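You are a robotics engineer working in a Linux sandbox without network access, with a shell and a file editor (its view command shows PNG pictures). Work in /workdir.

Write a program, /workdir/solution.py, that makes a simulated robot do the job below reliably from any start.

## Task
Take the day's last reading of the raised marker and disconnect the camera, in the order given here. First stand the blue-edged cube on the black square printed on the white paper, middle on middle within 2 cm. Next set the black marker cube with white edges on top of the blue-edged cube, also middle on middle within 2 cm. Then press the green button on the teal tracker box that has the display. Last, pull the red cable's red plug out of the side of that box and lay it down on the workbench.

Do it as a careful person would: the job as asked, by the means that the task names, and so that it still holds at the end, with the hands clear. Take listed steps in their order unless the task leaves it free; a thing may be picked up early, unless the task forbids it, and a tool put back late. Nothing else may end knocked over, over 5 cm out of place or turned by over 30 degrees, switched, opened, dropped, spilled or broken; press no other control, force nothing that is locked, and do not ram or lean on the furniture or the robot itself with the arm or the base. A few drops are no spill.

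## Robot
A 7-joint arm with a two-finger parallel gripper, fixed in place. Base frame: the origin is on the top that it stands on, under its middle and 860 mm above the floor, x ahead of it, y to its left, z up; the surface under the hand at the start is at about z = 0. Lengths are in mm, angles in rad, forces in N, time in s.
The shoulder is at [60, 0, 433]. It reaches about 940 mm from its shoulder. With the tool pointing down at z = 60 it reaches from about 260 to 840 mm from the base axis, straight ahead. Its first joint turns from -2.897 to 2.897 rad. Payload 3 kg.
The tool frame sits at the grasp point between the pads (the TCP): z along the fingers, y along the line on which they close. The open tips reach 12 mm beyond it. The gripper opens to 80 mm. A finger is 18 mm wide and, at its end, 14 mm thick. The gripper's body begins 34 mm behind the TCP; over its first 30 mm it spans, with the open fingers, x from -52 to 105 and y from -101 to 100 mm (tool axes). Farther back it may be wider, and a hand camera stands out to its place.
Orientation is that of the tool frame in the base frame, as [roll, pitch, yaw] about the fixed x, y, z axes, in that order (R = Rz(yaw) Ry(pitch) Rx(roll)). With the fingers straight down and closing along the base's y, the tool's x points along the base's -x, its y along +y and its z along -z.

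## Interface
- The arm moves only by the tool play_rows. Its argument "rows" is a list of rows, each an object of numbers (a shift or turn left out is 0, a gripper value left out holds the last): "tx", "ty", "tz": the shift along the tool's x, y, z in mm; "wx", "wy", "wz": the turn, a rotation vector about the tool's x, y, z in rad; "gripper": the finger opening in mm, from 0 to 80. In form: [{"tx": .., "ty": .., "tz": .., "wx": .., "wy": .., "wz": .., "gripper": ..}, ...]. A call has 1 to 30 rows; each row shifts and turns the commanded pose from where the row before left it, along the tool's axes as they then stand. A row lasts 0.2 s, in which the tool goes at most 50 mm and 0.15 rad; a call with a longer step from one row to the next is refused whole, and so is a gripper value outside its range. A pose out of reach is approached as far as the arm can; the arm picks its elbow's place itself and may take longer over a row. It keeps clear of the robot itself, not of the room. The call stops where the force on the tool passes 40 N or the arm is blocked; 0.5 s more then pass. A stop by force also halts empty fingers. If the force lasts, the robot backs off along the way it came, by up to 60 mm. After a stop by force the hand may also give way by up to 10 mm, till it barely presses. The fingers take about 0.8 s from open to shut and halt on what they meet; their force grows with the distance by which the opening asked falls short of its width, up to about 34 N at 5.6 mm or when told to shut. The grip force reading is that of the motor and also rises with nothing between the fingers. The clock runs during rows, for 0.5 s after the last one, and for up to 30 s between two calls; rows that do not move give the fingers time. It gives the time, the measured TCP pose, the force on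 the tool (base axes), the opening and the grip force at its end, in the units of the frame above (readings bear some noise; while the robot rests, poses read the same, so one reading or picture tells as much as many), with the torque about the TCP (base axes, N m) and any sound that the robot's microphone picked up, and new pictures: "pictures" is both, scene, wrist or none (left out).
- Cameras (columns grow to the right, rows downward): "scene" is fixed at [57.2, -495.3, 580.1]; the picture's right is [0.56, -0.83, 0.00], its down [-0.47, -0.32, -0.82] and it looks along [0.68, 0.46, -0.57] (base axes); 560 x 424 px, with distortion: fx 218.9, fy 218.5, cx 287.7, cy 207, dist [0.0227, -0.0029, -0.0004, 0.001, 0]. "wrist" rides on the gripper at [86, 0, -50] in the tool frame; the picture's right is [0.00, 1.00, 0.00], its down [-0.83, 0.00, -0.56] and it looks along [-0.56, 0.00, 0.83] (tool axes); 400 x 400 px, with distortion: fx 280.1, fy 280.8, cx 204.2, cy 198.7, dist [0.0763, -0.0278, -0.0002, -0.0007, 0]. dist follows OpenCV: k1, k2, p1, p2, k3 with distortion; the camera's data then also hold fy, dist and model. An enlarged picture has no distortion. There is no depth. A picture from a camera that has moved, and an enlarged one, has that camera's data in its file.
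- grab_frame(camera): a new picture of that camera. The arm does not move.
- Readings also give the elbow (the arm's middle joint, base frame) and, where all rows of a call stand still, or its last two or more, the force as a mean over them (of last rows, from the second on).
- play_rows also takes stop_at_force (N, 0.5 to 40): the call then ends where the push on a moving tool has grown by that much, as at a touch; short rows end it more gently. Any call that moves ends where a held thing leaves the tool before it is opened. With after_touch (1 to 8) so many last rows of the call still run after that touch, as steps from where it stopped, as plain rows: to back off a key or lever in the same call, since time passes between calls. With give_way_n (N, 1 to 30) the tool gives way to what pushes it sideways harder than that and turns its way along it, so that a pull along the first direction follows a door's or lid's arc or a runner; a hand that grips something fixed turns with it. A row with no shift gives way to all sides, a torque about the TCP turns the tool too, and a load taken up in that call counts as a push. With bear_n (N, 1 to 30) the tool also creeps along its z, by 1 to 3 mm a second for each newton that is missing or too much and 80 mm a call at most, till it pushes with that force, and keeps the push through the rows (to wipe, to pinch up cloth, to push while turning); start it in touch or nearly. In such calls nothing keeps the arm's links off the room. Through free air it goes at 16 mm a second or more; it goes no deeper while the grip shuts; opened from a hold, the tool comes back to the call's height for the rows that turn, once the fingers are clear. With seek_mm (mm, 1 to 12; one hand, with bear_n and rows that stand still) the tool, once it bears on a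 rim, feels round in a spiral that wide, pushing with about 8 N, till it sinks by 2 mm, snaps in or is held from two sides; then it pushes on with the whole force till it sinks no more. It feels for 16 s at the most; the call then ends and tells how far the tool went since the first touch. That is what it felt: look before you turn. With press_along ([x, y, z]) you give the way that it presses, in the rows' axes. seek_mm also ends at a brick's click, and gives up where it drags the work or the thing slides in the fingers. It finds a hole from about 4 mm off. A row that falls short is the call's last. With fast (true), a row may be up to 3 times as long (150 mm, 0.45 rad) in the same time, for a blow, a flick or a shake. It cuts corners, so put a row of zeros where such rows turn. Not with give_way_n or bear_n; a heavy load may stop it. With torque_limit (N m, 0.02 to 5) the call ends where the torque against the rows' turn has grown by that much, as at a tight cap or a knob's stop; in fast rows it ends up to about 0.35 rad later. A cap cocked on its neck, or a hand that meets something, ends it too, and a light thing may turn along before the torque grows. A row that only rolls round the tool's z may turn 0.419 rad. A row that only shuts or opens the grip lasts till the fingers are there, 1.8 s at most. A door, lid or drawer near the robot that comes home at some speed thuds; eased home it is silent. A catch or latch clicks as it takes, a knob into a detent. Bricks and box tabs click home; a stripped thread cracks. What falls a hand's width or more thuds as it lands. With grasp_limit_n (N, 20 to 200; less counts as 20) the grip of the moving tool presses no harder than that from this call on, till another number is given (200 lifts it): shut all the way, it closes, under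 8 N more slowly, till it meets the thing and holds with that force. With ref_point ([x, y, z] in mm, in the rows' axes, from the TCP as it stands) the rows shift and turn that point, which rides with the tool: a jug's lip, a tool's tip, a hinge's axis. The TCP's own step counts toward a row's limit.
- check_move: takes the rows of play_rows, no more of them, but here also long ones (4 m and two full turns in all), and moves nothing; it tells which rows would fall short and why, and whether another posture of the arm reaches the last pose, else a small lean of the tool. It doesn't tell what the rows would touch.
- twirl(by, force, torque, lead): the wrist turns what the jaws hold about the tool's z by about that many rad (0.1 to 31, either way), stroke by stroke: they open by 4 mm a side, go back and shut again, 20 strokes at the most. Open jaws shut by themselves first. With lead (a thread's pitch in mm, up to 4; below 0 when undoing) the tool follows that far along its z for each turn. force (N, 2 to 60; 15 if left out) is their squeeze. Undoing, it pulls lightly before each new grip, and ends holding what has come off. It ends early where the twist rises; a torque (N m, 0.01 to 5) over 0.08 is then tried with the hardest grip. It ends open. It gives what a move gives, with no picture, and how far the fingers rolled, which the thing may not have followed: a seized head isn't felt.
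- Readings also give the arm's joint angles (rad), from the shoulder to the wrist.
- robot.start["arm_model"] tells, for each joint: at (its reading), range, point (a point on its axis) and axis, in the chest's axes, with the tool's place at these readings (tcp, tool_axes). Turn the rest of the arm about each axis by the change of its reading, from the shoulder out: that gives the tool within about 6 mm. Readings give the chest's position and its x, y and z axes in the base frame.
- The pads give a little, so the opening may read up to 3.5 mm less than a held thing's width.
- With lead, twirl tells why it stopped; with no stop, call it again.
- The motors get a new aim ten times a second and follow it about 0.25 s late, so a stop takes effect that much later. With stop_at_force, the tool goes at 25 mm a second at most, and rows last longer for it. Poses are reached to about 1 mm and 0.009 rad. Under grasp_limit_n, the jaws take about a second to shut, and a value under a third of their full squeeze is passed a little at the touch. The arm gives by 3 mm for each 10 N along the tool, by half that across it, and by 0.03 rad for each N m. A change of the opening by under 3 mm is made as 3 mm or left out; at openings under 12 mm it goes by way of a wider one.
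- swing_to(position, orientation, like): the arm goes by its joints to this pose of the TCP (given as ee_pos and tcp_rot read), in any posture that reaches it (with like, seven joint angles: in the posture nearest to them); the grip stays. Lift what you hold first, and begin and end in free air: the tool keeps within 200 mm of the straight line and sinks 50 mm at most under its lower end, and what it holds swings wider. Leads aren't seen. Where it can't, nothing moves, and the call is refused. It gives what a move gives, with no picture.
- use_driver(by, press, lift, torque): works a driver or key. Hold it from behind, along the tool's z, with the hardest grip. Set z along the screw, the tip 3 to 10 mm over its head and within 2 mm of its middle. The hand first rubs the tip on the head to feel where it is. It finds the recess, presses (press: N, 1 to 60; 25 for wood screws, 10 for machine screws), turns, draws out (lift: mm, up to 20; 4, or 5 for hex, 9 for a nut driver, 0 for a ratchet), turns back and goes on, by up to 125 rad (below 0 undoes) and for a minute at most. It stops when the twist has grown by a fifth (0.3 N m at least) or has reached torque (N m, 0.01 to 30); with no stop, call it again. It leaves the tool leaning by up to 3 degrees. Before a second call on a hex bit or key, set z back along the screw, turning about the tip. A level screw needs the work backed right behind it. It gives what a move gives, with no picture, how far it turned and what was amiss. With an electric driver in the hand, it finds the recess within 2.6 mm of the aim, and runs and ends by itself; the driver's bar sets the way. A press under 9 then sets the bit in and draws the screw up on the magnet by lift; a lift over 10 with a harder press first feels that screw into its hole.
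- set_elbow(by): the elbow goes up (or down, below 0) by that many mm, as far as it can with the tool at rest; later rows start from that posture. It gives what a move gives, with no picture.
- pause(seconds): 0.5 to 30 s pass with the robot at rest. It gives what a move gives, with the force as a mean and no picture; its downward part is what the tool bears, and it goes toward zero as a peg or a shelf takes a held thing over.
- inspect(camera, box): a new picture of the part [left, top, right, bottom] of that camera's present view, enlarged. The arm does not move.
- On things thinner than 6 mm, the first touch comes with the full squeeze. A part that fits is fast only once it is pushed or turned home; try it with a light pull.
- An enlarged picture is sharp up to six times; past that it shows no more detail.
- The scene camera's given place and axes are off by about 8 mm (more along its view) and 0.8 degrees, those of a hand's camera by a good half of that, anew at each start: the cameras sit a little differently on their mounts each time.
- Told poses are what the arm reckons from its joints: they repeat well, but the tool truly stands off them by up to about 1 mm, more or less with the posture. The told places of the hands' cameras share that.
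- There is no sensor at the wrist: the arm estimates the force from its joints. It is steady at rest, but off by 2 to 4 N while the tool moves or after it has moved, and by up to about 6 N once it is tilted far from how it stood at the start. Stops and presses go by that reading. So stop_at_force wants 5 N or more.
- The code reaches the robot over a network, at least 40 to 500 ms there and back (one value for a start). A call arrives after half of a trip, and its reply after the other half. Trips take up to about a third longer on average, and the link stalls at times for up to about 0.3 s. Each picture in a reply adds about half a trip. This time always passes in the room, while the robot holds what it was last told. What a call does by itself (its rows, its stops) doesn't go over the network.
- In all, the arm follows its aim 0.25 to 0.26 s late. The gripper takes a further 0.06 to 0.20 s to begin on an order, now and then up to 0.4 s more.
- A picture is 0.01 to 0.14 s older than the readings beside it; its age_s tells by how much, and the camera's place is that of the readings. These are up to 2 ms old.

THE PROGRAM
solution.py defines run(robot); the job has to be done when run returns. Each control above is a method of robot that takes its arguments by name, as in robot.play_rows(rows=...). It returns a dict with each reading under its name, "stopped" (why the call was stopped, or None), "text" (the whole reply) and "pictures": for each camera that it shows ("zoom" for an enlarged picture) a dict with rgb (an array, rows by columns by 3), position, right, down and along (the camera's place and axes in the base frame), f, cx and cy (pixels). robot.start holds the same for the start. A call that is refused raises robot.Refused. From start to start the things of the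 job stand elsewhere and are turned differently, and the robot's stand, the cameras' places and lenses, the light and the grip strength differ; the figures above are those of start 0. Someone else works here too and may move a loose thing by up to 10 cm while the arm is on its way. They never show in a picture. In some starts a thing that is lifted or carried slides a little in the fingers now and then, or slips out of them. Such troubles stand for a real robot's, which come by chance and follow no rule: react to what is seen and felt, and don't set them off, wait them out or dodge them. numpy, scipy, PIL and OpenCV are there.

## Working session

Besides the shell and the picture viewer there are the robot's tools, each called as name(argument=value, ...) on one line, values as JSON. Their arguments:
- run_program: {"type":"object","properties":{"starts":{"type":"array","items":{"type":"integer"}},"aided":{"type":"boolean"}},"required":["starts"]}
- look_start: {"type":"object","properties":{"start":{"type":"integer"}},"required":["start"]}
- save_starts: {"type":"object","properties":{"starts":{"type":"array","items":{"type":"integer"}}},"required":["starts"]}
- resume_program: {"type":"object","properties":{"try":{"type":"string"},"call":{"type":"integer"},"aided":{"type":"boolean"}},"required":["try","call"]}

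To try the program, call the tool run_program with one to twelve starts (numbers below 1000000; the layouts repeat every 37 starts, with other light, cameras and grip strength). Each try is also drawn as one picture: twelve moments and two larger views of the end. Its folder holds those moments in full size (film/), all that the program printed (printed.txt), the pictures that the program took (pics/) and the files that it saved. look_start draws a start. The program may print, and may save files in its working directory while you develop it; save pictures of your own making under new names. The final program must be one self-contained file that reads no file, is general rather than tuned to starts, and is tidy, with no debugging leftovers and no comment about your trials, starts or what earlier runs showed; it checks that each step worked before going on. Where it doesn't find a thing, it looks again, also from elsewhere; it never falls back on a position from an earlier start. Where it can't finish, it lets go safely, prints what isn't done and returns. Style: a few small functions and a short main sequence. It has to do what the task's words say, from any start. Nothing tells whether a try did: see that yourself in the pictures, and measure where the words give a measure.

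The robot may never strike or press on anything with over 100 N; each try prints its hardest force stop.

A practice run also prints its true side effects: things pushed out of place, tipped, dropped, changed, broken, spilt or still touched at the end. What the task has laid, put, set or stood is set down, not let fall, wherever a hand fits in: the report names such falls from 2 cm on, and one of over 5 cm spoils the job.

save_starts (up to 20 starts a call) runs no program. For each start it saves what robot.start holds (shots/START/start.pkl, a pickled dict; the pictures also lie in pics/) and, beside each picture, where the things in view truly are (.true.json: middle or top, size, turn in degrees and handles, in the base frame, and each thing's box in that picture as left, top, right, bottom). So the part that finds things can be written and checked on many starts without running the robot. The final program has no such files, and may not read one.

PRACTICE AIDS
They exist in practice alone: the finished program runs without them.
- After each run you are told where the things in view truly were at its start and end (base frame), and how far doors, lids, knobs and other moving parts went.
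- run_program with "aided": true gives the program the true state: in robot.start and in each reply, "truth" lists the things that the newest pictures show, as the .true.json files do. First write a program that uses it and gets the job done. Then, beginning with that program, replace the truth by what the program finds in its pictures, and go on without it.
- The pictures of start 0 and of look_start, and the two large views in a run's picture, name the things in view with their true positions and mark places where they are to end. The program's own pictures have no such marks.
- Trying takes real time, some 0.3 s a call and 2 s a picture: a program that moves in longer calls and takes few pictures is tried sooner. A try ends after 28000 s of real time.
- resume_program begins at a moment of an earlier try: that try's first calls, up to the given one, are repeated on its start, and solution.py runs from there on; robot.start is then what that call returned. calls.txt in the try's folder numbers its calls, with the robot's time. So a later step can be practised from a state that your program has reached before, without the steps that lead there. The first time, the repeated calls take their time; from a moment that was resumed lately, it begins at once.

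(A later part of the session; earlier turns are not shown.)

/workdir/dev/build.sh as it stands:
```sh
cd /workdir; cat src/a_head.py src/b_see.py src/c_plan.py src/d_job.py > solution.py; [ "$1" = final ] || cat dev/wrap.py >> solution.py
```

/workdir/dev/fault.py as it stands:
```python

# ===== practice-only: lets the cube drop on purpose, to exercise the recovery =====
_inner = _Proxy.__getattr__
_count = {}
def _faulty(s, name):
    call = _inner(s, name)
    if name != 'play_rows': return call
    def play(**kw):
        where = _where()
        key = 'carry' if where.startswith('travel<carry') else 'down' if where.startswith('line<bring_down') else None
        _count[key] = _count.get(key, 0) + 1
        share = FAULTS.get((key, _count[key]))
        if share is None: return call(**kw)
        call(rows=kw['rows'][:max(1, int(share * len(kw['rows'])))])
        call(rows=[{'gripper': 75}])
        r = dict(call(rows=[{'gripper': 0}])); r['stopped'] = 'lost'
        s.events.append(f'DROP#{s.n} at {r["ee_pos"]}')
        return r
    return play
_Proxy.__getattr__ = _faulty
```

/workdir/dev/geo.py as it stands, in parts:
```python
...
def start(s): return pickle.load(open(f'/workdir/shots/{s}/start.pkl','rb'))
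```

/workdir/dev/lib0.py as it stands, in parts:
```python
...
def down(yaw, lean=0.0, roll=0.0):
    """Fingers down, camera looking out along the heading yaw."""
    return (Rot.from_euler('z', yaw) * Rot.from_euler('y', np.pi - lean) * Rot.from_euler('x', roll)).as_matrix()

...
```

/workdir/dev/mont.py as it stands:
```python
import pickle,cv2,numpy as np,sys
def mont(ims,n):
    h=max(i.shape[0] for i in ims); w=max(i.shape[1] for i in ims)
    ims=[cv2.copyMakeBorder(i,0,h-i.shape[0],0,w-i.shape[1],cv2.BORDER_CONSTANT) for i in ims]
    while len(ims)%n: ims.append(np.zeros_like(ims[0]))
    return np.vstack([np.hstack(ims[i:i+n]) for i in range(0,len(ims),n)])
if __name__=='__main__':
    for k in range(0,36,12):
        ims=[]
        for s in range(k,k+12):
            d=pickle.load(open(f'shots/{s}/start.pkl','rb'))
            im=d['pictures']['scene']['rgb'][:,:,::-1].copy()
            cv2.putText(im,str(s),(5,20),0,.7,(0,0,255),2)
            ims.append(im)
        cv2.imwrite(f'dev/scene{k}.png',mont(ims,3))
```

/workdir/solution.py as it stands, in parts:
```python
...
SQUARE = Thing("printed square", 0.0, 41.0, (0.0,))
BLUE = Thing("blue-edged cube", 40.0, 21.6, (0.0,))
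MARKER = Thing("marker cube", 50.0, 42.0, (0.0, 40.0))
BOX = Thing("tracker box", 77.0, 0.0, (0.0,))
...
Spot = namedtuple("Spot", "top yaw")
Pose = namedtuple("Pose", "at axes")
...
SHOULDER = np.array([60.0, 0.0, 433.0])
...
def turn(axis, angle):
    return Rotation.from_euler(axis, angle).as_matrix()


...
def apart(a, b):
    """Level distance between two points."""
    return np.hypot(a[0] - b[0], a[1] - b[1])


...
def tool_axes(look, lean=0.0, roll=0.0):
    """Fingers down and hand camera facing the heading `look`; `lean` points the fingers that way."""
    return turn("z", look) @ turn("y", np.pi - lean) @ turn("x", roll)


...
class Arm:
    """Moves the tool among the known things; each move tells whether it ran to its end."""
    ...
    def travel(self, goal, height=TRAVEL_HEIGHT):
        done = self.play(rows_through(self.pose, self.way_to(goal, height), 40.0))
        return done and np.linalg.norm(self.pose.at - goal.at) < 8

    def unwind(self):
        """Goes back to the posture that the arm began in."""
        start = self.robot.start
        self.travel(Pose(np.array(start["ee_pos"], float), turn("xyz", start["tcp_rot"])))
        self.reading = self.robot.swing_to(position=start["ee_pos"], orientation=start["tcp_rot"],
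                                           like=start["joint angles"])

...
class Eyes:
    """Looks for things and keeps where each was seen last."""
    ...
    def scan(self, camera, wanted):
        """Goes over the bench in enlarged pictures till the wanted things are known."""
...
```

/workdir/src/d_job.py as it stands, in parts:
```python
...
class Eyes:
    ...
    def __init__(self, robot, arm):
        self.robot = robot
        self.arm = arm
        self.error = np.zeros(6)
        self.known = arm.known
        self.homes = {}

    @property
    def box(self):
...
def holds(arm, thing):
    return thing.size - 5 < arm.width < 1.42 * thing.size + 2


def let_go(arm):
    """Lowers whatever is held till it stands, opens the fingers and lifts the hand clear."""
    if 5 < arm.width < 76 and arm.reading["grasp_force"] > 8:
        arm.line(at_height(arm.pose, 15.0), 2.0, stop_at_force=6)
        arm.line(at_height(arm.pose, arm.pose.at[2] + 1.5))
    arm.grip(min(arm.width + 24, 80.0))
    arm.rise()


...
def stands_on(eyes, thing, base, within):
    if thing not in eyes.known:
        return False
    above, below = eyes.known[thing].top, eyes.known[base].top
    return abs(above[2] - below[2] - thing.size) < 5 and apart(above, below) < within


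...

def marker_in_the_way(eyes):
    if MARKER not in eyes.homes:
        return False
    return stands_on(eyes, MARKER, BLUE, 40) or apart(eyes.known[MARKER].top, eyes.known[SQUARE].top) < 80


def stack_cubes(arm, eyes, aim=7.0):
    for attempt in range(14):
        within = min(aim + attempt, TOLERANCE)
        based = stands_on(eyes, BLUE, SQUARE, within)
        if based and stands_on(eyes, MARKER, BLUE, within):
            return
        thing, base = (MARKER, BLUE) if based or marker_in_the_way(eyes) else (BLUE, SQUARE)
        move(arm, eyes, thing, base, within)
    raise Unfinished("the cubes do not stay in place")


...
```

resume_program(try="021_start374", call=1)

```text
start 374: the program ran to its end; ended at 183 s after 170 calls; force stops 0; side effects: none; picture: runs/022_start374/film.png
truly, at the start (base frame, mm): test cube middle [308.0, -285.0, 20.0], turned -16.0 degrees; printed target top [742.0, -182.0, 0.0], turned -45.0 degrees; marker cube middle [451.0, -242.0, 25.0], turned -163.0 degrees; camera plug middle [442.0, 287.0, 30.0], turned 45.0 degrees; paper sheet middle [692.0, -127.0, 0.0], its own corners [[518.0, -98.0, 0.0], [708.0, -302.0, 1.0], [866.0, -155.0, 0.0], [675.0, 49.0, 1.0]], 100% lying open
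truly, at the end (base frame, mm): test cube middle [742.0, -182.0, 20.0], turned -47.0 degrees; printed target top [742.0, -182.0, 0.0], turned -45.0 degrees; marker cube middle [742.0, -183.0, 65.0], turned -136.0 degrees; camera plug middle [448.0, 248.0, 11.0], turned 50.0 degrees; paper sheet middle [692.0, -127.0, 0.0], its own corners [[518.0, -98.0, 0.0], [708.0, -303.0, 1.0], [866.0, -155.0, 0.0], [676.0, 49.0, 1.0]], 100% lying open; lens cover middle [676.0, 170.0, 292.0], turned to 170.0 degrees (shut 0.0, open 170.0); sensor plug middle [1001.0, -258.0, 6.0], turned 81.0 degrees; camera cable middle [774.0, 130.0, 61.0]; focus ring middle [671.0, 224.0, 273.0], turned to 60.0 degrees (shut 0.0, open 120.0)
truly, parts that move: capture button slides from 0 (shut) to 3 (open) mm: -0 at the start, -0 to -0 on the way, -0 at the end; mode dial turns from 0 (shut) to 60 (open) degrees: 0 at the start, 0 to 0 on the way, 0 at the end; tracker power switch turns from -7 (shut) to 7 (open) degrees: 7 at the start, 7 to 7 on the way, 7 at the end; clear button slides from 0 (shut) to 3 (open) mm: -0 at the start, -0 to -0 on the way, -0 at the end; lens cover turns from 0 (shut) to 170 (open) degrees: 170 at the start, 170 to 170 on the way, 170 at the end; focus ring turns from 0 (shut) to 120 (open) degrees: 60 at the start, 60 to 60 on the way, 60 at the end
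pics 60 cpu 9 {'post': (11, 155), 'box': (12, 153), 'stand': (117, 36)} | DROP#42 at [545.8, -224.6, 105.9]; #95 heard thud; DROP#96 at [647.8, -220.3, 135.5]; #142 heard click; #155 heard pop
```

```bash
cd /workdir && python3 - <<'EOF'
def rep(old,new):
    global s
    assert s.count(old)==1, old
    s=s.replace(old,new)
p='src/d_job.py'; s=open(p).read()
rep('''        self.homes = {}
''','''        self.homes = {}
        self.fallen = None
''')
rep('''    if thing not in eyes.known:
        return False
    above''','''    """Whether a cube was seen on `base`; one that fell there still has to be set down."""
    if thing not in eyes.known or thing is eyes.fallen:
        return False
    above''')
rep('''        let_go(arm)
    eyes.known[thing] = Spot(''','''        eyes.fallen = None if holds(arm, thing) else thing
        let_go(arm)
    eyes.known[thing] = Spot(''')
a=s.index('def marker_in_the_way'); b=s.index('def stack_cubes')
s=s[:a]+s[b:]
rep('''        thing, base = (MARKER, BLUE) if based or marker_in_the_way(eyes) else (BLUE, SQUARE)
''','''        in_the_way = MARKER in eyes.homes and apart(eyes.known[MARKER].top, eyes.known[SQUARE].top) < 80
        thing, base = (MARKER, BLUE) if based or in_the_way else (BLUE, SQUARE)
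''')
open(p,'w').write(s)
EOF
sh dev/build.sh; cat dev/fault.py >> solution.py; echo "FAULTS = {('down',1):0.6, ('carry',3):1.0, ('down',5):0.35}" >> solution.py; python3 -c "import ast;ast.parse(open('solution.py').read())"
```

```text
(no output)
```

resume_program(try="021_start941", call=1)

```text
start 941: the program ran to its end; ended at 204 s after 183 calls; force stops 0; side effects: none; picture: runs/023_start941/film.png
truly, at the start (base frame, mm): test cube middle [239.0, 448.0, 20.0], turned 26.0 degrees; printed target top [313.0, -106.0, 0.0], turned -135.0 degrees; marker cube middle [165.0, 330.0, 25.0], turned 56.0 degrees; capture button middle [832.0, 286.0, 76.0], slid to -0.0 (shut 0.0, open 3.0); camera plug middle [782.0, 195.0, 30.0], turned -45.0 degrees; lens cover middle [665.0, -40.0, 292.0], turned to 170.0 degrees (shut 0.0, open 170.0); focus ring middle [719.0, -35.0, 273.0], turned to 60.0 degrees (shut 0.0, open 120.0); paper sheet middle [368.0, -55.0, 0.0], its own corners [[397.0, 119.0, 0.0], [193.0, -72.0, 1.0], [340.0, -230.0, 0.0], [544.0, -39.0, 1.0]], 100% lying open; camera cable middle [627.0, -122.0, 63.0]
truly, at the end (base frame, mm): test cube middle [312.0, -111.0, 20.0], turned -47.0 degrees; printed target top [313.0, -106.0, 0.0], turned -135.0 degrees; marker cube middle [312.0, -100.0, 65.0], turned -137.0 degrees; camera plug middle [742.0, 188.0, 11.0], turned -39.0 degrees; paper sheet middle [368.0, -55.0, 0.0], its own corners [[397.0, 119.0, 0.0], [193.0, -72.0, 1.0], [340.0, -229.0, 0.0], [544.0, -39.0, 1.0]], 100% lying open; lens cover middle [665.0, -40.0, 292.0], turned to 170.0 degrees (shut 0.0, open 170.0); camera cable middle [625.0, -138.0, 61.0]; focus ring middle [719.0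, -35.0, 273.0], turned to 60.0 degrees (shut 0.0, open 120.0); sensor plug middle [237.0, -365.0, 6.0], turned -9.0 degrees
truly, parts that move: capture button slides from 0 (shut) to 3 (open) mm: -0 at the start, -0 to -0 on the way, -0 at the end; lens cover turns from 0 (shut) to 170 (open) degrees: 170 at the start, 170 to 170 on the way, 170 at the end; focus ring turns from 0 (shut) to 120 (open) degrees: 60 at the start, 60 to 60 on the way, 60 at the end; mode dial turns from 0 (shut) to 60 (open) degrees: 0 at the start, 0 to 0 on the way, 0 at the end; tracker power switch turns from -7 (shut) to 7 (open) degrees: 7 at the start, 7 to 7 on the way, 7 at the end; clear button slides from 0 (shut) to 3 (open) mm: -0 at the start, -0 to -0 on the way, -0 at the end
pics 70 cpu 9 {'post': (10, 168), 'box': (11, 167), 'stand': (22, 99)} | DROP#51 at [325.8, -105.8, 73.5]; #104 heard thud; DROP#105 at [355.1, -147.1, 144.8]; DROP#136 at [311.0, -104.1, 90.7]; #155 heard click; #168 heard pop
```

```bash
cd /workdir && grep -vE "inspect|grab_frame" runs/023_start941/log.txt | sed -E 's/ q \[[^]]*\]//' | cut -c1-190 | awk '/^10[0-9] t/{f=1} f' | head -75
```

```text
101 t 107.5 grip<pick<move<stack_cubes 1 [164.9, 330.1, 37.9] look 2.54 tilt 0.36 w 49.9 F [-0.2, 1.2, 0.2]  
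103 t 114.1 travel<carry<carry_to<move<stack_cubes 30 [355.1, -147.2, 145.0] look -0.83 tilt 0.36 w 49.9 F [1.2, 1.6, -1.5]  
104 t 115.3 travel<carry<carry_to<move<stack_cubes 1 [355.1, -147.1, 144.9] look -0.83 tilt 0.36 w 74.9 F [1.3, 1.5, -0.8] thud 
105 t 116.7 travel<carry<carry_to<move<stack_cubes 1 [355.1, -147.1, 144.8] look -0.83 tilt 0.36 w 0.0 F [1.3, 1.5, -0.9]  
106 t 117.7 grip<let_go<move<stack_cubes 1 [355.1, -147.1, 144.8] look -0.83 tilt 0.36 w 23.9 F [1.3, 1.4, -0.8]  
108 t 120.2 travel<aim_at<locate<move<stack_cubes 9 [356.7, -148.7, 243.4] look -0.52 tilt 0.20 w 23.9 F [0.7, 1.0, 0.2]  
109 t 121.0 aim_at<locate<move<stack_cubes 1 [356.9, -148.5, 243.3] look -0.52 tilt 0.20 w 23.9 F [1.2, 0.5, 0.6]  
      find_tag blue-edged cube [ 311.8 -105.2   40. ] 42.8
      find_tag marker cube [ 354.3 -147.9   50. ] 42.4
      find_tag marker cube [ 354.3 -147.9   50. ] 42.4
      find_tag marker cube [ 354.8 -147.9   50. ] 42.5
112 t 122.7 grip<pick<move<stack_cubes 1 [356.9, -148.5, 243.2] look -0.52 tilt 0.20 w 79.6 F [1.2, 0.5, 0.5]  
114 t 125.0 travel<aim_at<locate<pick<move<stack_cubes 8 [356.6, -149.9, 244.2] look -0.52 tilt 0.20 w 79.6 F [1.8, -0.5, -0.1]  
115 t 125.8 aim_at<locate<pick<move<stack_cubes 1 [356.6, -149.8, 244.1] look -0.52 tilt 0.20 w 79.6 F [1.8, -0.4, -0.1]  
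      find_tag blue-edged cube [ 311.7 -105.2   40. ] 42.9
      find_tag marker cube [ 354.2 -147.9   50. ] 42.5
      find_tag marker cube [ 354.2 -147.9   50. ] 42.5
      find_tag marker cube [ 354.6 -147.8   50. ] 42.5
119 t 129.0 travel<pick<move<stack_cubes 10 [355.1, -147.1, 105.3] look -0.83 tilt 0.13 w 79.6 F [0.2, 0.8, 0.4]  
      find_tag blue-edged cube [ 312.3 -104.6   40. ] 42.4
      find_tag marker cube [ 354.9 -147.3   50. ] 42.5
      find_tag marker cube [ 354.9 -147.3   50. ] 42.5
      find_tag marker cube [ 355.  -147.4   50. ] 42.5
122 t 132.7 line<pick<move<stack_cubes 14 [355.3, -147.0, 37.8] look -0.83 tilt 0.12 w 79.6 F [0.2, 1.2, 0.7]  
      find_held None
      find_tag blue-edged cube [ 312.6 -104.4   40. ] 42.6
126 t 134.8 grip<pick<move<stack_cubes 1 [355.2, -147.2, 37.7] look -0.83 tilt 0.12 w 49.9 F [0.5, 0.8, 0.4]  
128 t 137.9 travel<carry<carry_to<move<stack_cubes 12 [336.0, -129.6, 153.4] look -0.83 tilt 0.12 w 49.9 F [-1.4, -0.4, -1.2]  
      find_tag blue-edged cube [ 311.7 -104.8   40. ] 42.8
      find_tag blue-edged cube [ 311.7 -104.8   40. ] 42.8
      find_tag blue-edged cube [ 312.  -104.9   40. ] 42.6
      find_held (array([-2. , -0.2, 12.4]), array([ 0.12,  0.01, -0.99]))
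132 t 141.7 line<bring_down<move<stack_cubes 14 [310.9, -104.0, 94.5] look -0.82 tilt 0.12 w 49.9 F [1.0, -0.4, 0.9]  
      find_held (array([-2.2, -0.2, 12.8]), array([ 0.12,  0.01, -0.99]))
134 t 142.6 line<bring_down<move<stack_cubes 1 [311.0, -104.1, 90.7] look -0.82 tilt 0.12 w 49.9 F [0.7, -0.7, 0.8]  
135 t 143.6 line<bring_down<move<stack_cubes 1 [311.0, -104.2, 90.8] look -0.82 tilt 0.12 w 74.9 F [0.7, -0.6, 1.6]  
136 t 145.3 line<bring_down<move<stack_cubes 1 [311.0, -104.1, 90.7] look -0.82 tilt 0.12 w 49.7 F [0.8, -0.7, 1.7]  
137 t 146.3 line<let_go<move<stack_cubes 30 [311.0, -104.2, 90.5] look -0.82 tilt 0.12 w 49.7 F [1.1, 0.2, 1.8]  stopped in row 2: the force on the tool changed by as much as was asked; the 
138 t 147.1 line<let_go<move<stack_cubes 1 [310.9, -104.2, 91.2] look -0.82 tilt 0.12 w 49.7 F [0.9, -0.1, 0.0]  
139 t 148.2 grip<let_go<move<stack_cubes 1 [311.1, -104.3, 92.5] look -0.82 tilt 0.12 w 73.6 F [0.8, -0.3, 0.2]  
140 t 149.2 line<rise<let_go<move<stack_cubes 2 [310.9, -104.3, 124.0] look -0.82 tilt 0.12 w 73.6 F [2.2, -0.2, -0.6]  
142 t 152.3 travel<aim_at<locate<move<stack_cubes 12 [346.0, -124.6, 280.4] look -0.52 tilt 0.39 w 73.6 F [1.0, 1.0, -1.7]  
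143 t 153.1 aim_at<locate<move<stack_cubes 1 [346.3, -124.5, 280.2] look -0.52 tilt 0.40 w 73.6 F [0.3, 1.2, -1.8]  
      find_tag marker cube [ 310.3 -100.8   90. ] 43.1
      find_tag marker cube [ 310.3 -100.8   90. ] 43.1
      find_tag marker cube [ 310.7 -100.7   90. ] 43.1
147 t 157.5 travel<aim_at<locate<press_button 17 [749.8, 283.0, 253.8] look 0.26 tilt 0.19 w 73.6 F [0.1, -0.4, -0.8]  
148 t 158.3 aim_at<locate<press_button 1 [749.7, 282.3, 253.3] look 0.26 tilt 0.19 w 73.6 F [0.2, -0.1, -0.9]  
      find_box [830.9 285.   77. ] -135.2
      find_box [830.9 285.3  77. ] -135.1
151 t 160.2 grip<press_button 1 [749.7, 282.4, 253.3] look 0.26 tilt 0.19 w 0.0 F [0.4, -0.2, -0.9]  
153 t 162.9 travel<press_button 9 [836.3, 278.0, 130.7] look 0.43 tilt 0.49 w 0.0 F [1.3, -0.3, 1.4]  
154 t 164.3 line<press_button 4 [836.0, 276.9, 103.5] look 0.43 tilt 0.49 w 0.0 F [2.0, 0.4, -0.3]  
155 t 168.2 press_button 14 [835.6, 277.7, 110.4] look 0.44 tilt 0.49 w 0.0 F [0.4, 1.9, 0.0] click  a touch in row 11; it went on from row 12
156 t 169.1 line<rise<press_button 1 [836.0, 277.4, 124.9] look 0.44 tilt 0.49 w 0.0 F [0.8, 0.5, -2.1]  
157 t 170.3 grip<unplug 1 [836.0, 277.8, 125.1] look 0.44 tilt 0.49 w 43.9 F [0.6, 0.4, -2.2]  
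159 t 173.0 travel<aim_at<locate_plug<unplug 9 [762.6, 189.5, 215.1] look 0.78 tilt 0.20 w 43.9 F [0.8, 0.8, 1.5]  
160 t 173.8 aim_at<locate_plug<unplug 1 [762.8, 189.5, 214.8] look 0.78 tilt 0.20 w 43.9 F [0.9, 0.7, 1.8]  
      find_plug [781.9 194.9  30. ]
163 t 176.4 travel<unplug 9 [731.3, 242.5, 125.8] look 0.78 tilt 0.20 w 43.9 F [0.8, 0.9, -1.4]  
164 t 177.5 line<unplug 3 [779.3, 192.6, 124.1] look 0.78 tilt 0.20 w 43.9 F [0.1, -0.1, -0.3]  
165 t 179.3 line<unplug 6 [780.3, 193.1, 61.4] look 0.79 tilt 0.20 w 43.9 F [0.9, -0.5, -0.6]  
166 t 181.1 line<unplug 6 [780.1, 192.1, 39.3] look 0.78 tilt 0.20 w 43.9 F [-1.4, 0.7, 0.8]  
167 t 182.3 grip<unplug 1 [779.4, 192.7, 39.2] look 0.78 tilt 0.20 w 19.3 F [-3.1, 2.1, 1.1]  
168 t 185.6 line<unplug 14 [760.7, 173.2, 39.5] look 0.78 tilt 0.20 w 19.3 F [0.6, 1.3, -1.2] pop 
169 t 187.4 line<unplug 6 [741.1, 184.5, 29.5] look 0.79 tilt 0.20 w 19.3 F [0.4, -0.7, 1.1]  
170 t 190.4 line<unplug 10 [740.8, 185.5, 17.1] look 0.78 tilt 0.19 w 19.3 F [1.6, 0.5, 2.7]  stopped in row 10: the force on the tool changed by as much as was asked; the commanded pose now
171 t 191.6 grip<unplug 1 [740.1, 185.0, 16.2] look 0.78 tilt 0.20 w 44.3 F [0.4, -0.1, -0.3]  
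172 t 193.2 line<rise<unplug 5 [739.7, 185.2, 124.4] look 0.78 tilt 0.20 w 44.3 F [0.3, 0.8, -1.1]  
173 t 194.3 line<unplug 3 [690.3, 234.6, 124.9] look 0.78 tilt 0.20 w 44.3 F [0.5, 1.1, -0.3]  
175 t 197.0 travel<aim_at<locate_plug<unplug 10 [763.5, 190.6, 191.6] look 0.78 tilt 0.20 w 44.3 F [-1.9, 0.5, -0.6]  
176 t 197.8 aim_at<locate_plug<unplug 1 [763.3, 190.3, 191.1] look 0.79 tilt 0.20 w 44.3 F [-2.2, -0.6, -1.3]  
      find_plug [742.4 188.4   7. ]
180 t 203.1 travel<aim_at<locate<check_stack 22 [344.3, -119.9, 280.4] look -0.52 tilt 0.40 w 44.3 F [-0.5, 1.1, -0.1]  
181 t 203.9 aim_at<locate<check_stack 1 [344.7, -119.7, 280.4] look -0.52 tilt 0.40 w 44.3 F [-0.6, 1.1, -0.1]  
```

```bash
cd /workdir && ls runs/023_start941/pics | grep png | tail -14; cat dev/view.py
```

```text
151_wrist.png
152_zoom.png
153_wrist.png
155_wrist.png
168_wrist.png
169_zoom.png
173_wrist.png
174_zoom.png
187_wrist.png
188_zoom.png
205_wrist.png
206_zoom.png
211_wrist.png
212_zoom.png
import sys,pickle,cv2,numpy as np
sys.path.insert(0,'/workdir/dev')
from mont import mont
n=int(sys.argv[1]); ims=[]
for f in sys.argv[2:]:
    im=pickle.load(open(f,'rb'))[0]['rgb'][:,:,::-1].copy() if f.endswith('pkl') else cv2.imread(f)
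    cv2.putText(im,f.split('/')[-1][:-4],(5,15),0,.5,(0,0,255),1); ims.append(im)
cv2.imwrite('/workdir/dev/v.png',mont(ims,n))
```

```bash
cd /workdir && P=runs/023_start941/pics; Q=$(ls runs/020_start1073/pics/*_zoom.png | tail -4 | head -1); R=$(ls runs/021_start232/pics/*_zoom.png | tail -4 | head -1); python3 dev/view.py 3 $P/211_wrist.png $P/212_zoom.png $P/153_wrist.png $Q $R runs/022_start374/pics/$(ls runs/022_start374/pics | grep zoom.png | tail -1)
```

```text
(no output)
```

View /workdir/dev/v.png

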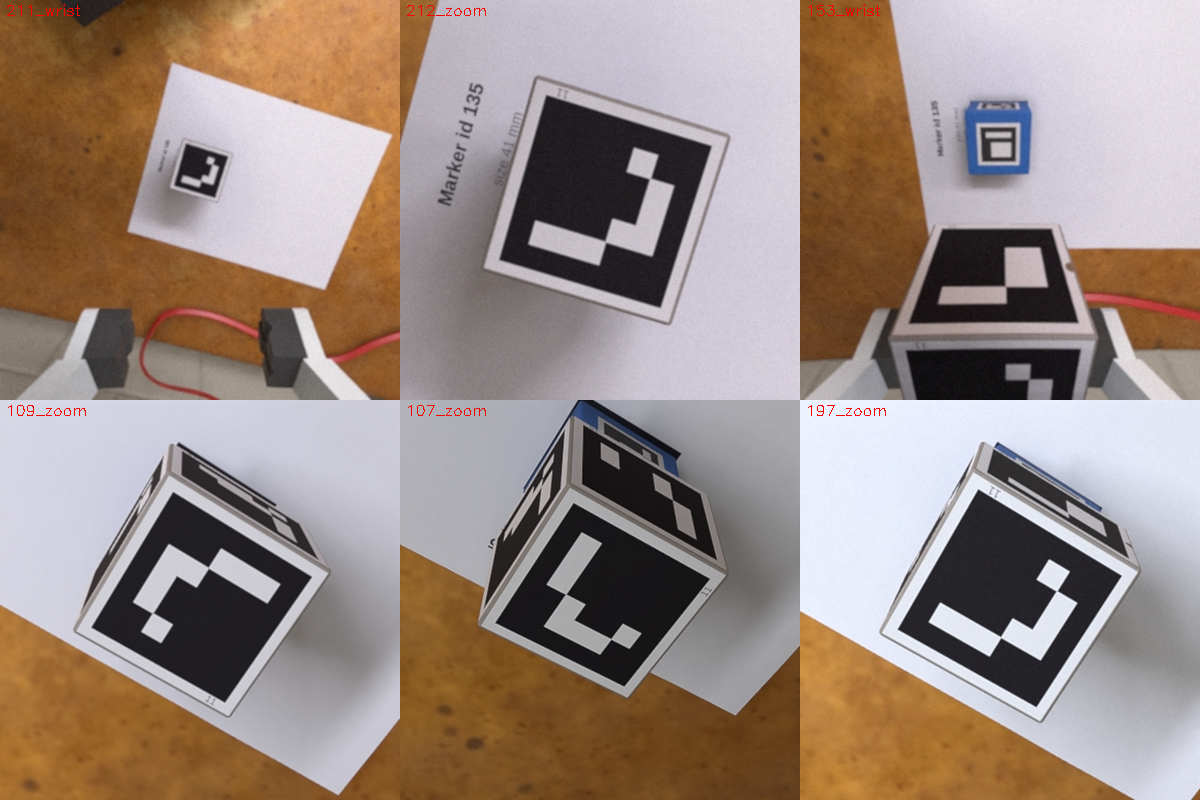

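```bash
cd /workdir && sh dev/build.sh && cat >> solution.py <<'EOF'

def _real_run(robot):
    arm = Arm(robot, {}); eyes = Eyes(robot, arm)
    for bearing in (0.0, 0.8, -0.8, 1.5, -1.5):
        ok = arm.travel(Pose(SHOULDER + turn("z", bearing) @ [400, 0, 10], tool_axes(bearing, -0.3)))
        eyes.known.clear()
        eyes.scan('wrist', [SQUARE, BLUE, MARKER, BOX])
        print(bearing, ok, arm.reading['elbow'], {k.name[:4]: v.top.round().tolist() for k, v in eyes.known.items()})
    arm.unwind()
    print(arm.reading['joint angles'], robot.start['joint angles'], arm.reading['stopped'])
EOF
```

```text
(no output)
```

resume_program(try="021_start374", call=1)

```text
start 374: the program ran to its end; ended at 44 s after 53 calls; force stops 0; side effects: none; picture: runs/024_start374/film.png
truly, at the start (base frame, mm): test cube middle [308.0, -285.0, 20.0], turned -16.0 degrees; printed target top [742.0, -182.0, 0.0], turned -45.0 degrees; marker cube middle [451.0, -242.0, 25.0], turned -163.0 degrees; camera plug middle [442.0, 287.0, 30.0], turned 45.0 degrees; paper sheet middle [692.0, -127.0, 0.0], its own corners [[518.0, -98.0, 0.0], [708.0, -302.0, 1.0], [866.0, -155.0, 0.0], [675.0, 49.0, 1.0]], 100% lying open
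truly, at the end (base frame, mm): test cube middle [308.0, -285.0, 20.0], turned -16.0 degrees; printed target top [742.0, -182.0, 0.0], turned -45.0 degrees; marker cube middle [451.0, -242.0, 25.0], turned -163.0 degrees; camera plug middle [442.0, 287.0, 30.0], turned 45.0 degrees; paper sheet middle [692.0, -127.0, 0.0], its own corners [[518.0, -98.0, 0.0], [708.0, -302.0, 1.0], [866.0, -155.0, 0.0], [675.0, 49.0, 1.0]], 100% lying open
truly, parts that move: focus ring turns from 0 (shut) to 120 (open) degrees: 60 at the start, 60 to 60 on the way, 60 at the end; mode dial turns from 0 (shut) to 60 (open) degrees: 0 at the start, 0 to 0 on the way, 0 at the end; tracker power switch turns from -7 (shut) to 7 (open) degrees: 7 at the start, 7 to 7 on the way, 7 at the end; capture button slides from 0 (shut) to 3 (open) mm: -0 at the start, -0 to -0 on the way, -0 at the end; clear button slides from 0 (shut) to 3 (open) mm: -0 at the start, -0 to -0 on the way, -0 at the end; outlet switch turns from -7 (shut) to 7 (open) degrees: 7 at the start, 7 to 7 on the way, 7 at the end
0.0 True [54.9, -35.9, 758.1] {'mark': [452.0, -253.0, 50.0], 'prin': [745.0, -191.0, 0.0]}
0.8 True [57.0, -4.0, 760.0] {'trac': [357.0, 332.0, 77.0]}
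-0.8 True [2.8, -59.0, 749.0] {'mark': [446.0, -247.0, 50.0], 'blue': [301.0, -291.0, 40.0], 'prin': [738.0, -186.0, 0.0]}
1.5 True [30.1, 0.9, 758.1] {}
-1.5 True [-88.0, -23.7, 722.8] {'blue': [301.0, -284.0, 40.0]}
[0.346, -0.246, -0.658, 2.414, -0.183, 0.93, -0.185] [0.316, -0.239, -0.627, 2.41, -0.173, 0.934, -0.192] None
pics 46 cpu 11 {'post': (192, 21), 'box': (367, 21), 'stand': (116, 35)} | #53 SWING
```

resume_program(try="015_start26", call=1)

```text
start 26: the program ran to its end; ended at 46 s after 50 calls; force stops 0; side effects: none; picture: runs/025_start26/film.png
truly, at the start (base frame, mm): test cube middle [419.0, 113.0, 20.0], turned 54.0 degrees; printed target top [147.0, -296.0, 0.0], turned 180.0 degrees; marker cube middle [199.0, 108.0, 25.0], turned 131.0 degrees; capture button middle [790.0, -386.0, 76.0], slid to -0.0 (shut 0.0, open 3.0); camera plug middle [691.0, -415.0, 30.0], turned -90.0 degrees; test cube middle [685.0, -14.0, 30.0], turned -155.0 degrees; test cube middle [665.0, -144.0, 20.0], turned -168.0 degrees
truly, at the end (base frame, mm): test cube middle [419.0, 113.0, 20.0], turned 54.0 degrees; printed target top [147.0, -296.0, 0.0], turned 180.0 degrees; marker cube middle [199.0, 108.0, 25.0], turned 131.0 degrees; capture button middle [790.0, -386.0, 76.0], slid to -0.0 (shut 0.0, open 3.0); camera plug middle [691.0, -415.0, 30.0], turned -90.0 degrees; test cube middle [685.0, -14.0, 30.0], turned -155.0 degrees; test cube middle [665.0, -144.0, 20.0], turned -168.0 degrees
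truly, parts that move: capture button slides from 0 (shut) to 3 (open) mm: -0 at the start, -0 to -0 on the way, -0 at the end; lens cover turns from 0 (shut) to 170 (open) degrees: 170 at the start, 170 to 170 on the way, 170 at the end; focus ring turns from 0 (shut) to 120 (open) degrees: 60 at the start, 60 to 60 on the way, 60 at the end
0.0 True [54.9, 1.9, 760.0] {'blue': [420.0, 117.0, 40.0]}
0.8 True [32.0, 24.0, 757.8] {'blue': [418.0, 120.0, 40.0]}
-0.8 True [34.1, -21.8, 757.9] {'prin': [152.0, -295.0, 0.0]}
1.5 True [-16.1, 5.9, 750.9] {}
-1.5 True [-12.1, -4.9, 752.0] {'prin': [150.0, -297.0, 0.0]}
[-0.051, -0.314, -0.019, 2.525, 0.0, 0.937, -0.073] [-0.054, -0.318, -0.012, 2.527, -0.003, 0.934, -0.065] None
pics 43 cpu 11 {} | #50 SWING
```

resume_program(try="021_start941", call=1)

```text
start 941: the program ran to its end; ended at 44 s after 57 calls; force stops 0; side effects: none; picture: runs/026_start941/film.png
truly, at the start (base frame, mm): test cube middle [239.0, 448.0, 20.0], turned 26.0 degrees; printed target top [313.0, -106.0, 0.0], turned -135.0 degrees; marker cube middle [165.0, 330.0, 25.0], turned 56.0 degrees; capture button middle [832.0, 286.0, 76.0], slid to -0.0 (shut 0.0, open 3.0); camera plug middle [782.0, 195.0, 30.0], turned -45.0 degrees; lens cover middle [665.0, -40.0, 292.0], turned to 170.0 degrees (shut 0.0, open 170.0); focus ring middle [719.0, -35.0, 273.0], turned to 60.0 degrees (shut 0.0, open 120.0); paper sheet middle [368.0, -55.0, 0.0], its own corners [[397.0, 119.0, 0.0], [193.0, -72.0, 1.0], [340.0, -230.0, 0.0], [544.0, -39.0, 1.0]], 100% lying open; camera cable middle [627.0, -122.0, 63.0]
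truly, at the end (base frame, mm): test cube middle [239.0, 448.0, 20.0], turned 26.0 degrees; printed target top [313.0, -106.0, 0.0], turned -135.0 degrees; marker cube middle [165.0, 330.0, 25.0], turned 56.0 degrees; capture button middle [832.0, 286.0, 76.0], slid to -0.0 (shut 0.0, open 3.0); camera plug middle [782.0, 195.0, 30.0], turned -45.0 degrees; lens cover middle [665.0, -40.0, 292.0], turned to 170.0 degrees (shut 0.0, open 170.0); focus ring middle [719.0, -35.0, 273.0], turned to 60.0 degrees (shut 0.0, open 120.0); paper sheet middle [368.0, -55.0, 0.0], its own corners [[397.0, 119.0, 0.0], [193.0, -72.0, 1.0], [340.0, -230.0, 0.0], [544.0, -39.0, 1.0]], 100% lying open; camera cable middle [627.0, -122.0, 63.0]
truly, parts that move: capture button slides from 0 (shut) to 3 (open) mm: -0 at the start, -0 to -0 on the way, -0 at the end; lens cover turns from 0 (shut) to 170 (open) degrees: 170 at the start, 170 to 170 on the way, 170 at the end; focus ring turns from 0 (shut) to 120 (open) degrees: 60 at the start, 60 to 60 on the way, 60 at the end
0.0 True [55.0, 9.0, 758.9] {'prin': [318.0, -111.0, 0.0]}
0.8 True [24.0, 28.2, 756.1] {'mark': [173.0, 332.0, 50.0], 'blue': [248.0, 450.0, 40.0]}
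-0.8 True [40.1, -15.9, 758.9] {'prin': [314.0, -114.0, 0.0]}
1.5 True [-27.0, 11.2, 748.0] {'mark': [170.0, 336.0, 50.0], 'blue': [246.0, 454.0, 40.0]}
-1.5 True [1.0, -4.9, 754.0] {}
[-0.22, -0.581, -0.094, 2.705, -0.066, 1.019, -0.264] [-0.229, -0.583, -0.087, 2.707, -0.058, 1.018, -0.271] None
pics 50 cpu 12 {} | #57 SWING
```

resume_program(try="021_start232", call=1)

```text
start 232: the program ran to its end; ended at 53 s after 42 calls; force stops 0; side effects: none; picture: runs/027_start232/film.png
truly, at the start (base frame, mm): test cube middle [438.0, 109.0, 20.0], turned -111.0 degrees; printed target top [753.0, 396.0, 0.0], turned 0.0 degrees; marker cube middle [863.0, 17.0, 25.0], turned -167.0 degrees; capture button middle [110.0, 486.0, 76.0], slid to -0.0 (shut 0.0, open 3.0); camera plug middle [209.0, 515.0, 30.0], turned 90.0 degrees; lens cover middle [458.0, 598.0, 292.0], turned to 170.0 degrees (shut 0.0, open 170.0); clear button middle [154.0, 486.0, 76.0], slid to -0.0 (shut 0.0, open 3.0); mode dial middle [56.0, 485.0, 84.0], turned to 0.0 degrees (shut 0.0, open 60.0); test cube middle [276.0, 350.0, 20.0], turned 12.0 degrees; tracker power switch middle [6.0, 486.0, 81.0], turned to 7.0 degrees (shut -7.0, open 7.0); test cube middle [256.0, 220.0, 30.0], turned 25.0 degrees
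truly, at the end (base frame, mm): test cube middle [438.0, 109.0, 20.0], turned -111.0 degrees; printed target top [753.0, 396.0, 0.0], turned 0.0 degrees; marker cube middle [863.0, 17.0, 25.0], turned -167.0 degrees; capture button middle [110.0, 486.0, 76.0], slid to -0.0 (shut 0.0, open 3.0); camera plug middle [209.0, 515.0, 30.0], turned 90.0 degrees; lens cover middle [458.0, 598.0, 292.0], turned to 170.0 degrees (shut 0.0, open 170.0); clear button middle [154.0, 486.0, 76.0], slid to -0.0 (shut 0.0, open 3.0); mode dial middle [56.0, 485.0, 84.0], turned to 0.0 degrees (shut 0.0, open 60.0); test cube middle [276.0, 350.0, 20.0], turned 12.0 degrees; tracker power switch middle [6.0, 486.0, 81.0], turned to 7.0 degrees (shut -7.0, open 7.0); test cube middle [256.0, 220.0, 30.0], turned 25.0 degrees
truly, parts that move: capture button slides from 0 (shut) to 3 (open) mm: -0 at the start, -0 to -0 on the way, -0 at the end; lens cover turns from 0 (shut) to 170 (open) degrees: 170 at the start, 170 to 170 on the way, 170 at the end; clear button slides from 0 (shut) to 3 (open) mm: -0 at the start, -0 to -0 on the way, -0 at the end; mode dial turns from 0 (shut) to 60 (open) degrees: 0 at the start, 0 to 0 on the way, 0 at the end; tracker power switch turns from -7 (shut) to 7 (open) degrees: 7 at the start, 7 to 7 on the way, 7 at the end
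0.0 True [59.0, -78.8, 749.9] {'blue': [441.0, 112.0, 40.0], 'mark': [873.0, 19.0, 50.0]}
0.8 True [81.2, -22.9, 758.1] {'blue': [441.0, 111.0, 40.0]}
-0.8 True [-39.8, -117.9, 721.2] {}
1.5 True [61.1, -4.1, 759.9] {'trac': [109.0, 490.0, 77.0]}
-1.5 True [-152.0, -53.2, 676.0] {}
[1.073, -0.412, 0.079, 2.506, 0.037, 1.052, 1.129] [1.131, -0.414, 0.024, 2.508, 0.012, 1.049, 1.147] None
pics 35 cpu 8 {'post': (169, 41), 'box': (362, 41), 'stand': (115, 41)} | #42 SWING
```

```bash
cd /workdir && python3 - <<'EOF'
def rep(old,new):
    global s
    assert s.count(old)==1, old
    s=s.replace(old,new)
p='src/d_job.py'; s=open(p).read()
rep('''        for bearing in (0.0, 0.8, -0.8, 1.5, -1.5):
            self.arm.travel(Pose(SHOULDER + turn("z", bearing) @ [400, 0, 10], tool_axes(bearing, -0.3)))
''','''        for (radius, lean), bearing in product(((400, -0.3), (400, 0.2), (330, -0.5)), (0.0, 0.8, -0.8, -1.5, 1.5)):
            self.arm.travel(Pose(SHOULDER + turn("z", bearing) @ [radius, 0, 10], tool_axes(bearing, lean)))
''')
open(p,'w').write(s)
EOF
sh dev/build.sh && cat >> solution.py <<'EOF'

def _real_run(robot):
    arm = Arm(robot, {}); eyes = Eyes(robot, arm)
    for (radius, lean), bearing in product(((400, 0.2), (330, -0.5)), (0.0, 0.8, -0.8, -1.5, 1.5)):
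        ok = arm.travel(Pose(SHOULDER + turn("z", bearing) @ [radius, 0, 10], tool_axes(bearing, lean)))
        eyes.known.clear()
        eyes.scan('wrist', [SQUARE, BLUE, MARKER, BOX])
        print(lean, bearing, ok, {k.name[:4]: v.top[:2].round().tolist() for k, v in eyes.known.items()})
EOF
```

```text
(no output)
```

resume_program(try="015_start26", call=1)

```text
start 26: the program ran to its end; ended at 65 s after 81 calls; force stops 0; side effects: none; picture: runs/028_start26/film.png
truly, at the start (base frame, mm): test cube middle [419.0, 113.0, 20.0], turned 54.0 degrees; printed target top [147.0, -296.0, 0.0], turned 180.0 degrees; marker cube middle [199.0, 108.0, 25.0], turned 131.0 degrees; capture button middle [790.0, -386.0, 76.0], slid to -0.0 (shut 0.0, open 3.0); camera plug middle [691.0, -415.0, 30.0], turned -90.0 degrees; test cube middle [685.0, -14.0, 30.0], turned -155.0 degrees; test cube middle [665.0, -144.0, 20.0], turned -168.0 degrees
truly, at the end (base frame, mm): test cube middle [419.0, 113.0, 20.0], turned 54.0 degrees; printed target top [147.0, -296.0, 0.0], turned 180.0 degrees; marker cube middle [199.0, 108.0, 25.0], turned 131.0 degrees; capture button middle [790.0, -386.0, 76.0], slid to -0.0 (shut 0.0, open 3.0); camera plug middle [691.0, -415.0, 30.0], turned -90.0 degrees
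truly, parts that move: capture button slides from 0 (shut) to 3 (open) mm: -0 at the start, -0 to -0 on the way, -0 at the end; lens cover turns from 0 (shut) to 170 (open) degrees: 170 at the start, 170 to 170 on the way, 170 at the end; focus ring turns from 0 (shut) to 120 (open) degrees: 60 at the start, 60 to 60 on the way, 60 at the end
0.2 0.0 True {'trac': [796.0, -379.0]}
0.2 0.8 True {}
0.2 -0.8 True {'trac': [792.0, -381.0]}
0.2 -1.5 True {}
0.2 1.5 True {}
-0.5 0.0 True {'blue': [419.0, 118.0], 'mark': [200.0, 111.0], 'prin': [153.0, -290.0]}
-0.5 0.8 True {'blue': [416.0, 120.0], 'mark': [198.0, 113.0]}
-0.5 -0.8 True {'prin': [153.0, -293.0]}
-0.5 -1.5 True {'prin': [152.0, -296.0]}
-0.5 1.5 True {'mark': [194.0, 113.0]}
pics 69 cpu 16 {'post': (208, 21), 'box': (517, 50), 'stand': (87, 26)} |
```

resume_program(try="021_start941", call=1)

```text
start 941: the program ran to its end; ended at 67 s after 96 calls; force stops 0; side effects: none; picture: runs/029_start941/film.png
truly, at the start (base frame, mm): test cube middle [239.0, 448.0, 20.0], turned 26.0 degrees; printed target top [313.0, -106.0, 0.0], turned -135.0 degrees; marker cube middle [165.0, 330.0, 25.0], turned 56.0 degrees; capture button middle [832.0, 286.0, 76.0], slid to -0.0 (shut 0.0, open 3.0); camera plug middle [782.0, 195.0, 30.0], turned -45.0 degrees; lens cover middle [665.0, -40.0, 292.0], turned to 170.0 degrees (shut 0.0, open 170.0); focus ring middle [719.0, -35.0, 273.0], turned to 60.0 degrees (shut 0.0, open 120.0); paper sheet middle [368.0, -55.0, 0.0], its own corners [[397.0, 119.0, 0.0], [193.0, -72.0, 1.0], [340.0, -230.0, 0.0], [544.0, -39.0, 1.0]], 100% lying open; camera cable middle [627.0, -122.0, 63.0]
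truly, at the end (base frame, mm): test cube middle [239.0, 448.0, 20.0], turned 26.0 degrees; printed target top [313.0, -106.0, 0.0], turned -135.0 degrees; marker cube middle [165.0, 330.0, 25.0], turned 56.0 degrees; camera plug middle [782.0, 195.0, 30.0], turned -45.0 degrees
truly, parts that move: capture button slides from 0 (shut) to 3 (open) mm: -0 at the start, -0 to -0 on the way, -0 at the end; lens cover turns from 0 (shut) to 170 (open) degrees: 170 at the start, 170 to 170 on the way, 170 at the end; focus ring turns from 0 (shut) to 120 (open) degrees: 60 at the start, 60 to 60 on the way, 60 at the end
0.2 0.0 True {'trac': [844.0, 282.0]}
0.2 0.8 True {'blue': [246.0, 452.0], 'trac': [847.0, 284.0]}
0.2 -0.8 True {}
0.2 -1.5 True {}
0.2 1.5 True {'blue': [245.0, 454.0]}
-0.5 0.0 True {'prin': [319.0, -112.0]}
-0.5 0.8 True {'prin': [320.0, -106.0], 'mark': [174.0, 332.0], 'blue': [249.0, 449.0]}
-0.5 -0.8 True {'prin': [313.0, -115.0]}
-0.5 -1.5 True {'prin': [307.0, -115.0]}
-0.5 1.5 True {'mark': [171.0, 336.0], 'blue': [246.0, 455.0]}
pics 84 cpu 20 {'post': (200, 9), 'box': (523, 52), 'stand': (87, 32)} |
```

resume_program(try="021_start232", call=1)

```text
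start 232: the program ran to its end; ended at 80 s after 76 calls; force stops 0; side effects: none; picture: runs/030_start232/film.png
truly, at the start (base frame, mm): test cube middle [438.0, 109.0, 20.0], turned -111.0 degrees; printed target top [753.0, 396.0, 0.0], turned 0.0 degrees; marker cube middle [863.0, 17.0, 25.0], turned -167.0 degrees; capture button middle [110.0, 486.0, 76.0], slid to -0.0 (shut 0.0, open 3.0); camera plug middle [209.0, 515.0, 30.0], turned 90.0 degrees; lens cover middle [458.0, 598.0, 292.0], turned to 170.0 degrees (shut 0.0, open 170.0); clear button middle [154.0, 486.0, 76.0], slid to -0.0 (shut 0.0, open 3.0); mode dial middle [56.0, 485.0, 84.0], turned to 0.0 degrees (shut 0.0, open 60.0); test cube middle [276.0, 350.0, 20.0], turned 12.0 degrees; tracker power switch middle [6.0, 486.0, 81.0], turned to 7.0 degrees (shut -7.0, open 7.0); test cube middle [256.0, 220.0, 30.0], turned 25.0 degrees
truly, at the end (base frame, mm): test cube middle [438.0, 109.0, 20.0], turned -111.0 degrees; printed target top [753.0, 396.0, 0.0], turned 0.0 degrees; marker cube middle [863.0, 17.0, 25.0], turned -167.0 degrees; capture button middle [110.0, 486.0, 76.0], slid to -0.0 (shut 0.0, open 3.0); camera plug middle [209.0, 515.0, 30.0], turned 90.0 degrees; mode dial middle [56.0, 485.0, 84.0], turned to 0.0 degrees (shut 0.0, open 60.0); tracker power switch middle [6.0, 486.0, 81.0], turned to 7.0 degrees (shut -7.0, open 7.0); clear button middle [154.0, 486.0, 76.0], slid to -0.0 (shut 0.0, open 3.0); square peg middle [-1.0, 355.0, 30.0], turned 5.0 degrees; square peg middle [-65.0, 355.0, 30.0], turned 0.0 degrees; calibration board middle [101.0, 230.0, 9.0], turned 4.0 degrees
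truly, parts that move: capture button slides from 0 (shut) to 3 (open) mm: -0 at the start, -0 to -0 on the way, -0 at the end; lens cover turns from 0 (shut) to 170 (open) degrees: 170 at the start, 170 to 170 on the way, 170 at the end; clear button slides from 0 (shut) to 3 (open) mm: -0 at the start, -0 to -0 on the way, -0 at the end; mode dial turns from 0 (shut) to 60 (open) degrees: 0 at the start, 0 to 0 on the way, 0 at the end; tracker power switch turns from -7 (shut) to 7 (open) degrees: 7 at the start, 7 to 7 on the way, 7 at the end; focus ring turns from 0 (shut) to 120 (open) degrees: 60 at the start, 60 to 60 on the way, 60 at the end
0.2 0.0 True {'mark': [871.0, 18.0]}
0.2 0.8 True {'prin': [759.0, 399.0]}
0.2 -0.8 True {}
0.2 -1.5 True {}
0.2 1.5 True {'trac': [109.0, 488.0]}
-0.5 0.0 True {'blue': [443.0, 112.0]}
-0.5 0.8 True {'blue': [441.0, 112.0], 'trac': [109.0, 492.0]}
-0.5 -0.8 True {}
-0.5 -1.5 True {}
-0.5 1.5 True {'trac': [109.0, 492.0]}
pics 64 cpu 15 {'post': (264, 31), 'box': (364, 67), 'stand': (111, 31)} |
```

```bash
cd /workdir && sh dev/build.sh && python3 -c "import ast;ast.parse(open('solution.py').read())"
```

```text
(no output)
```

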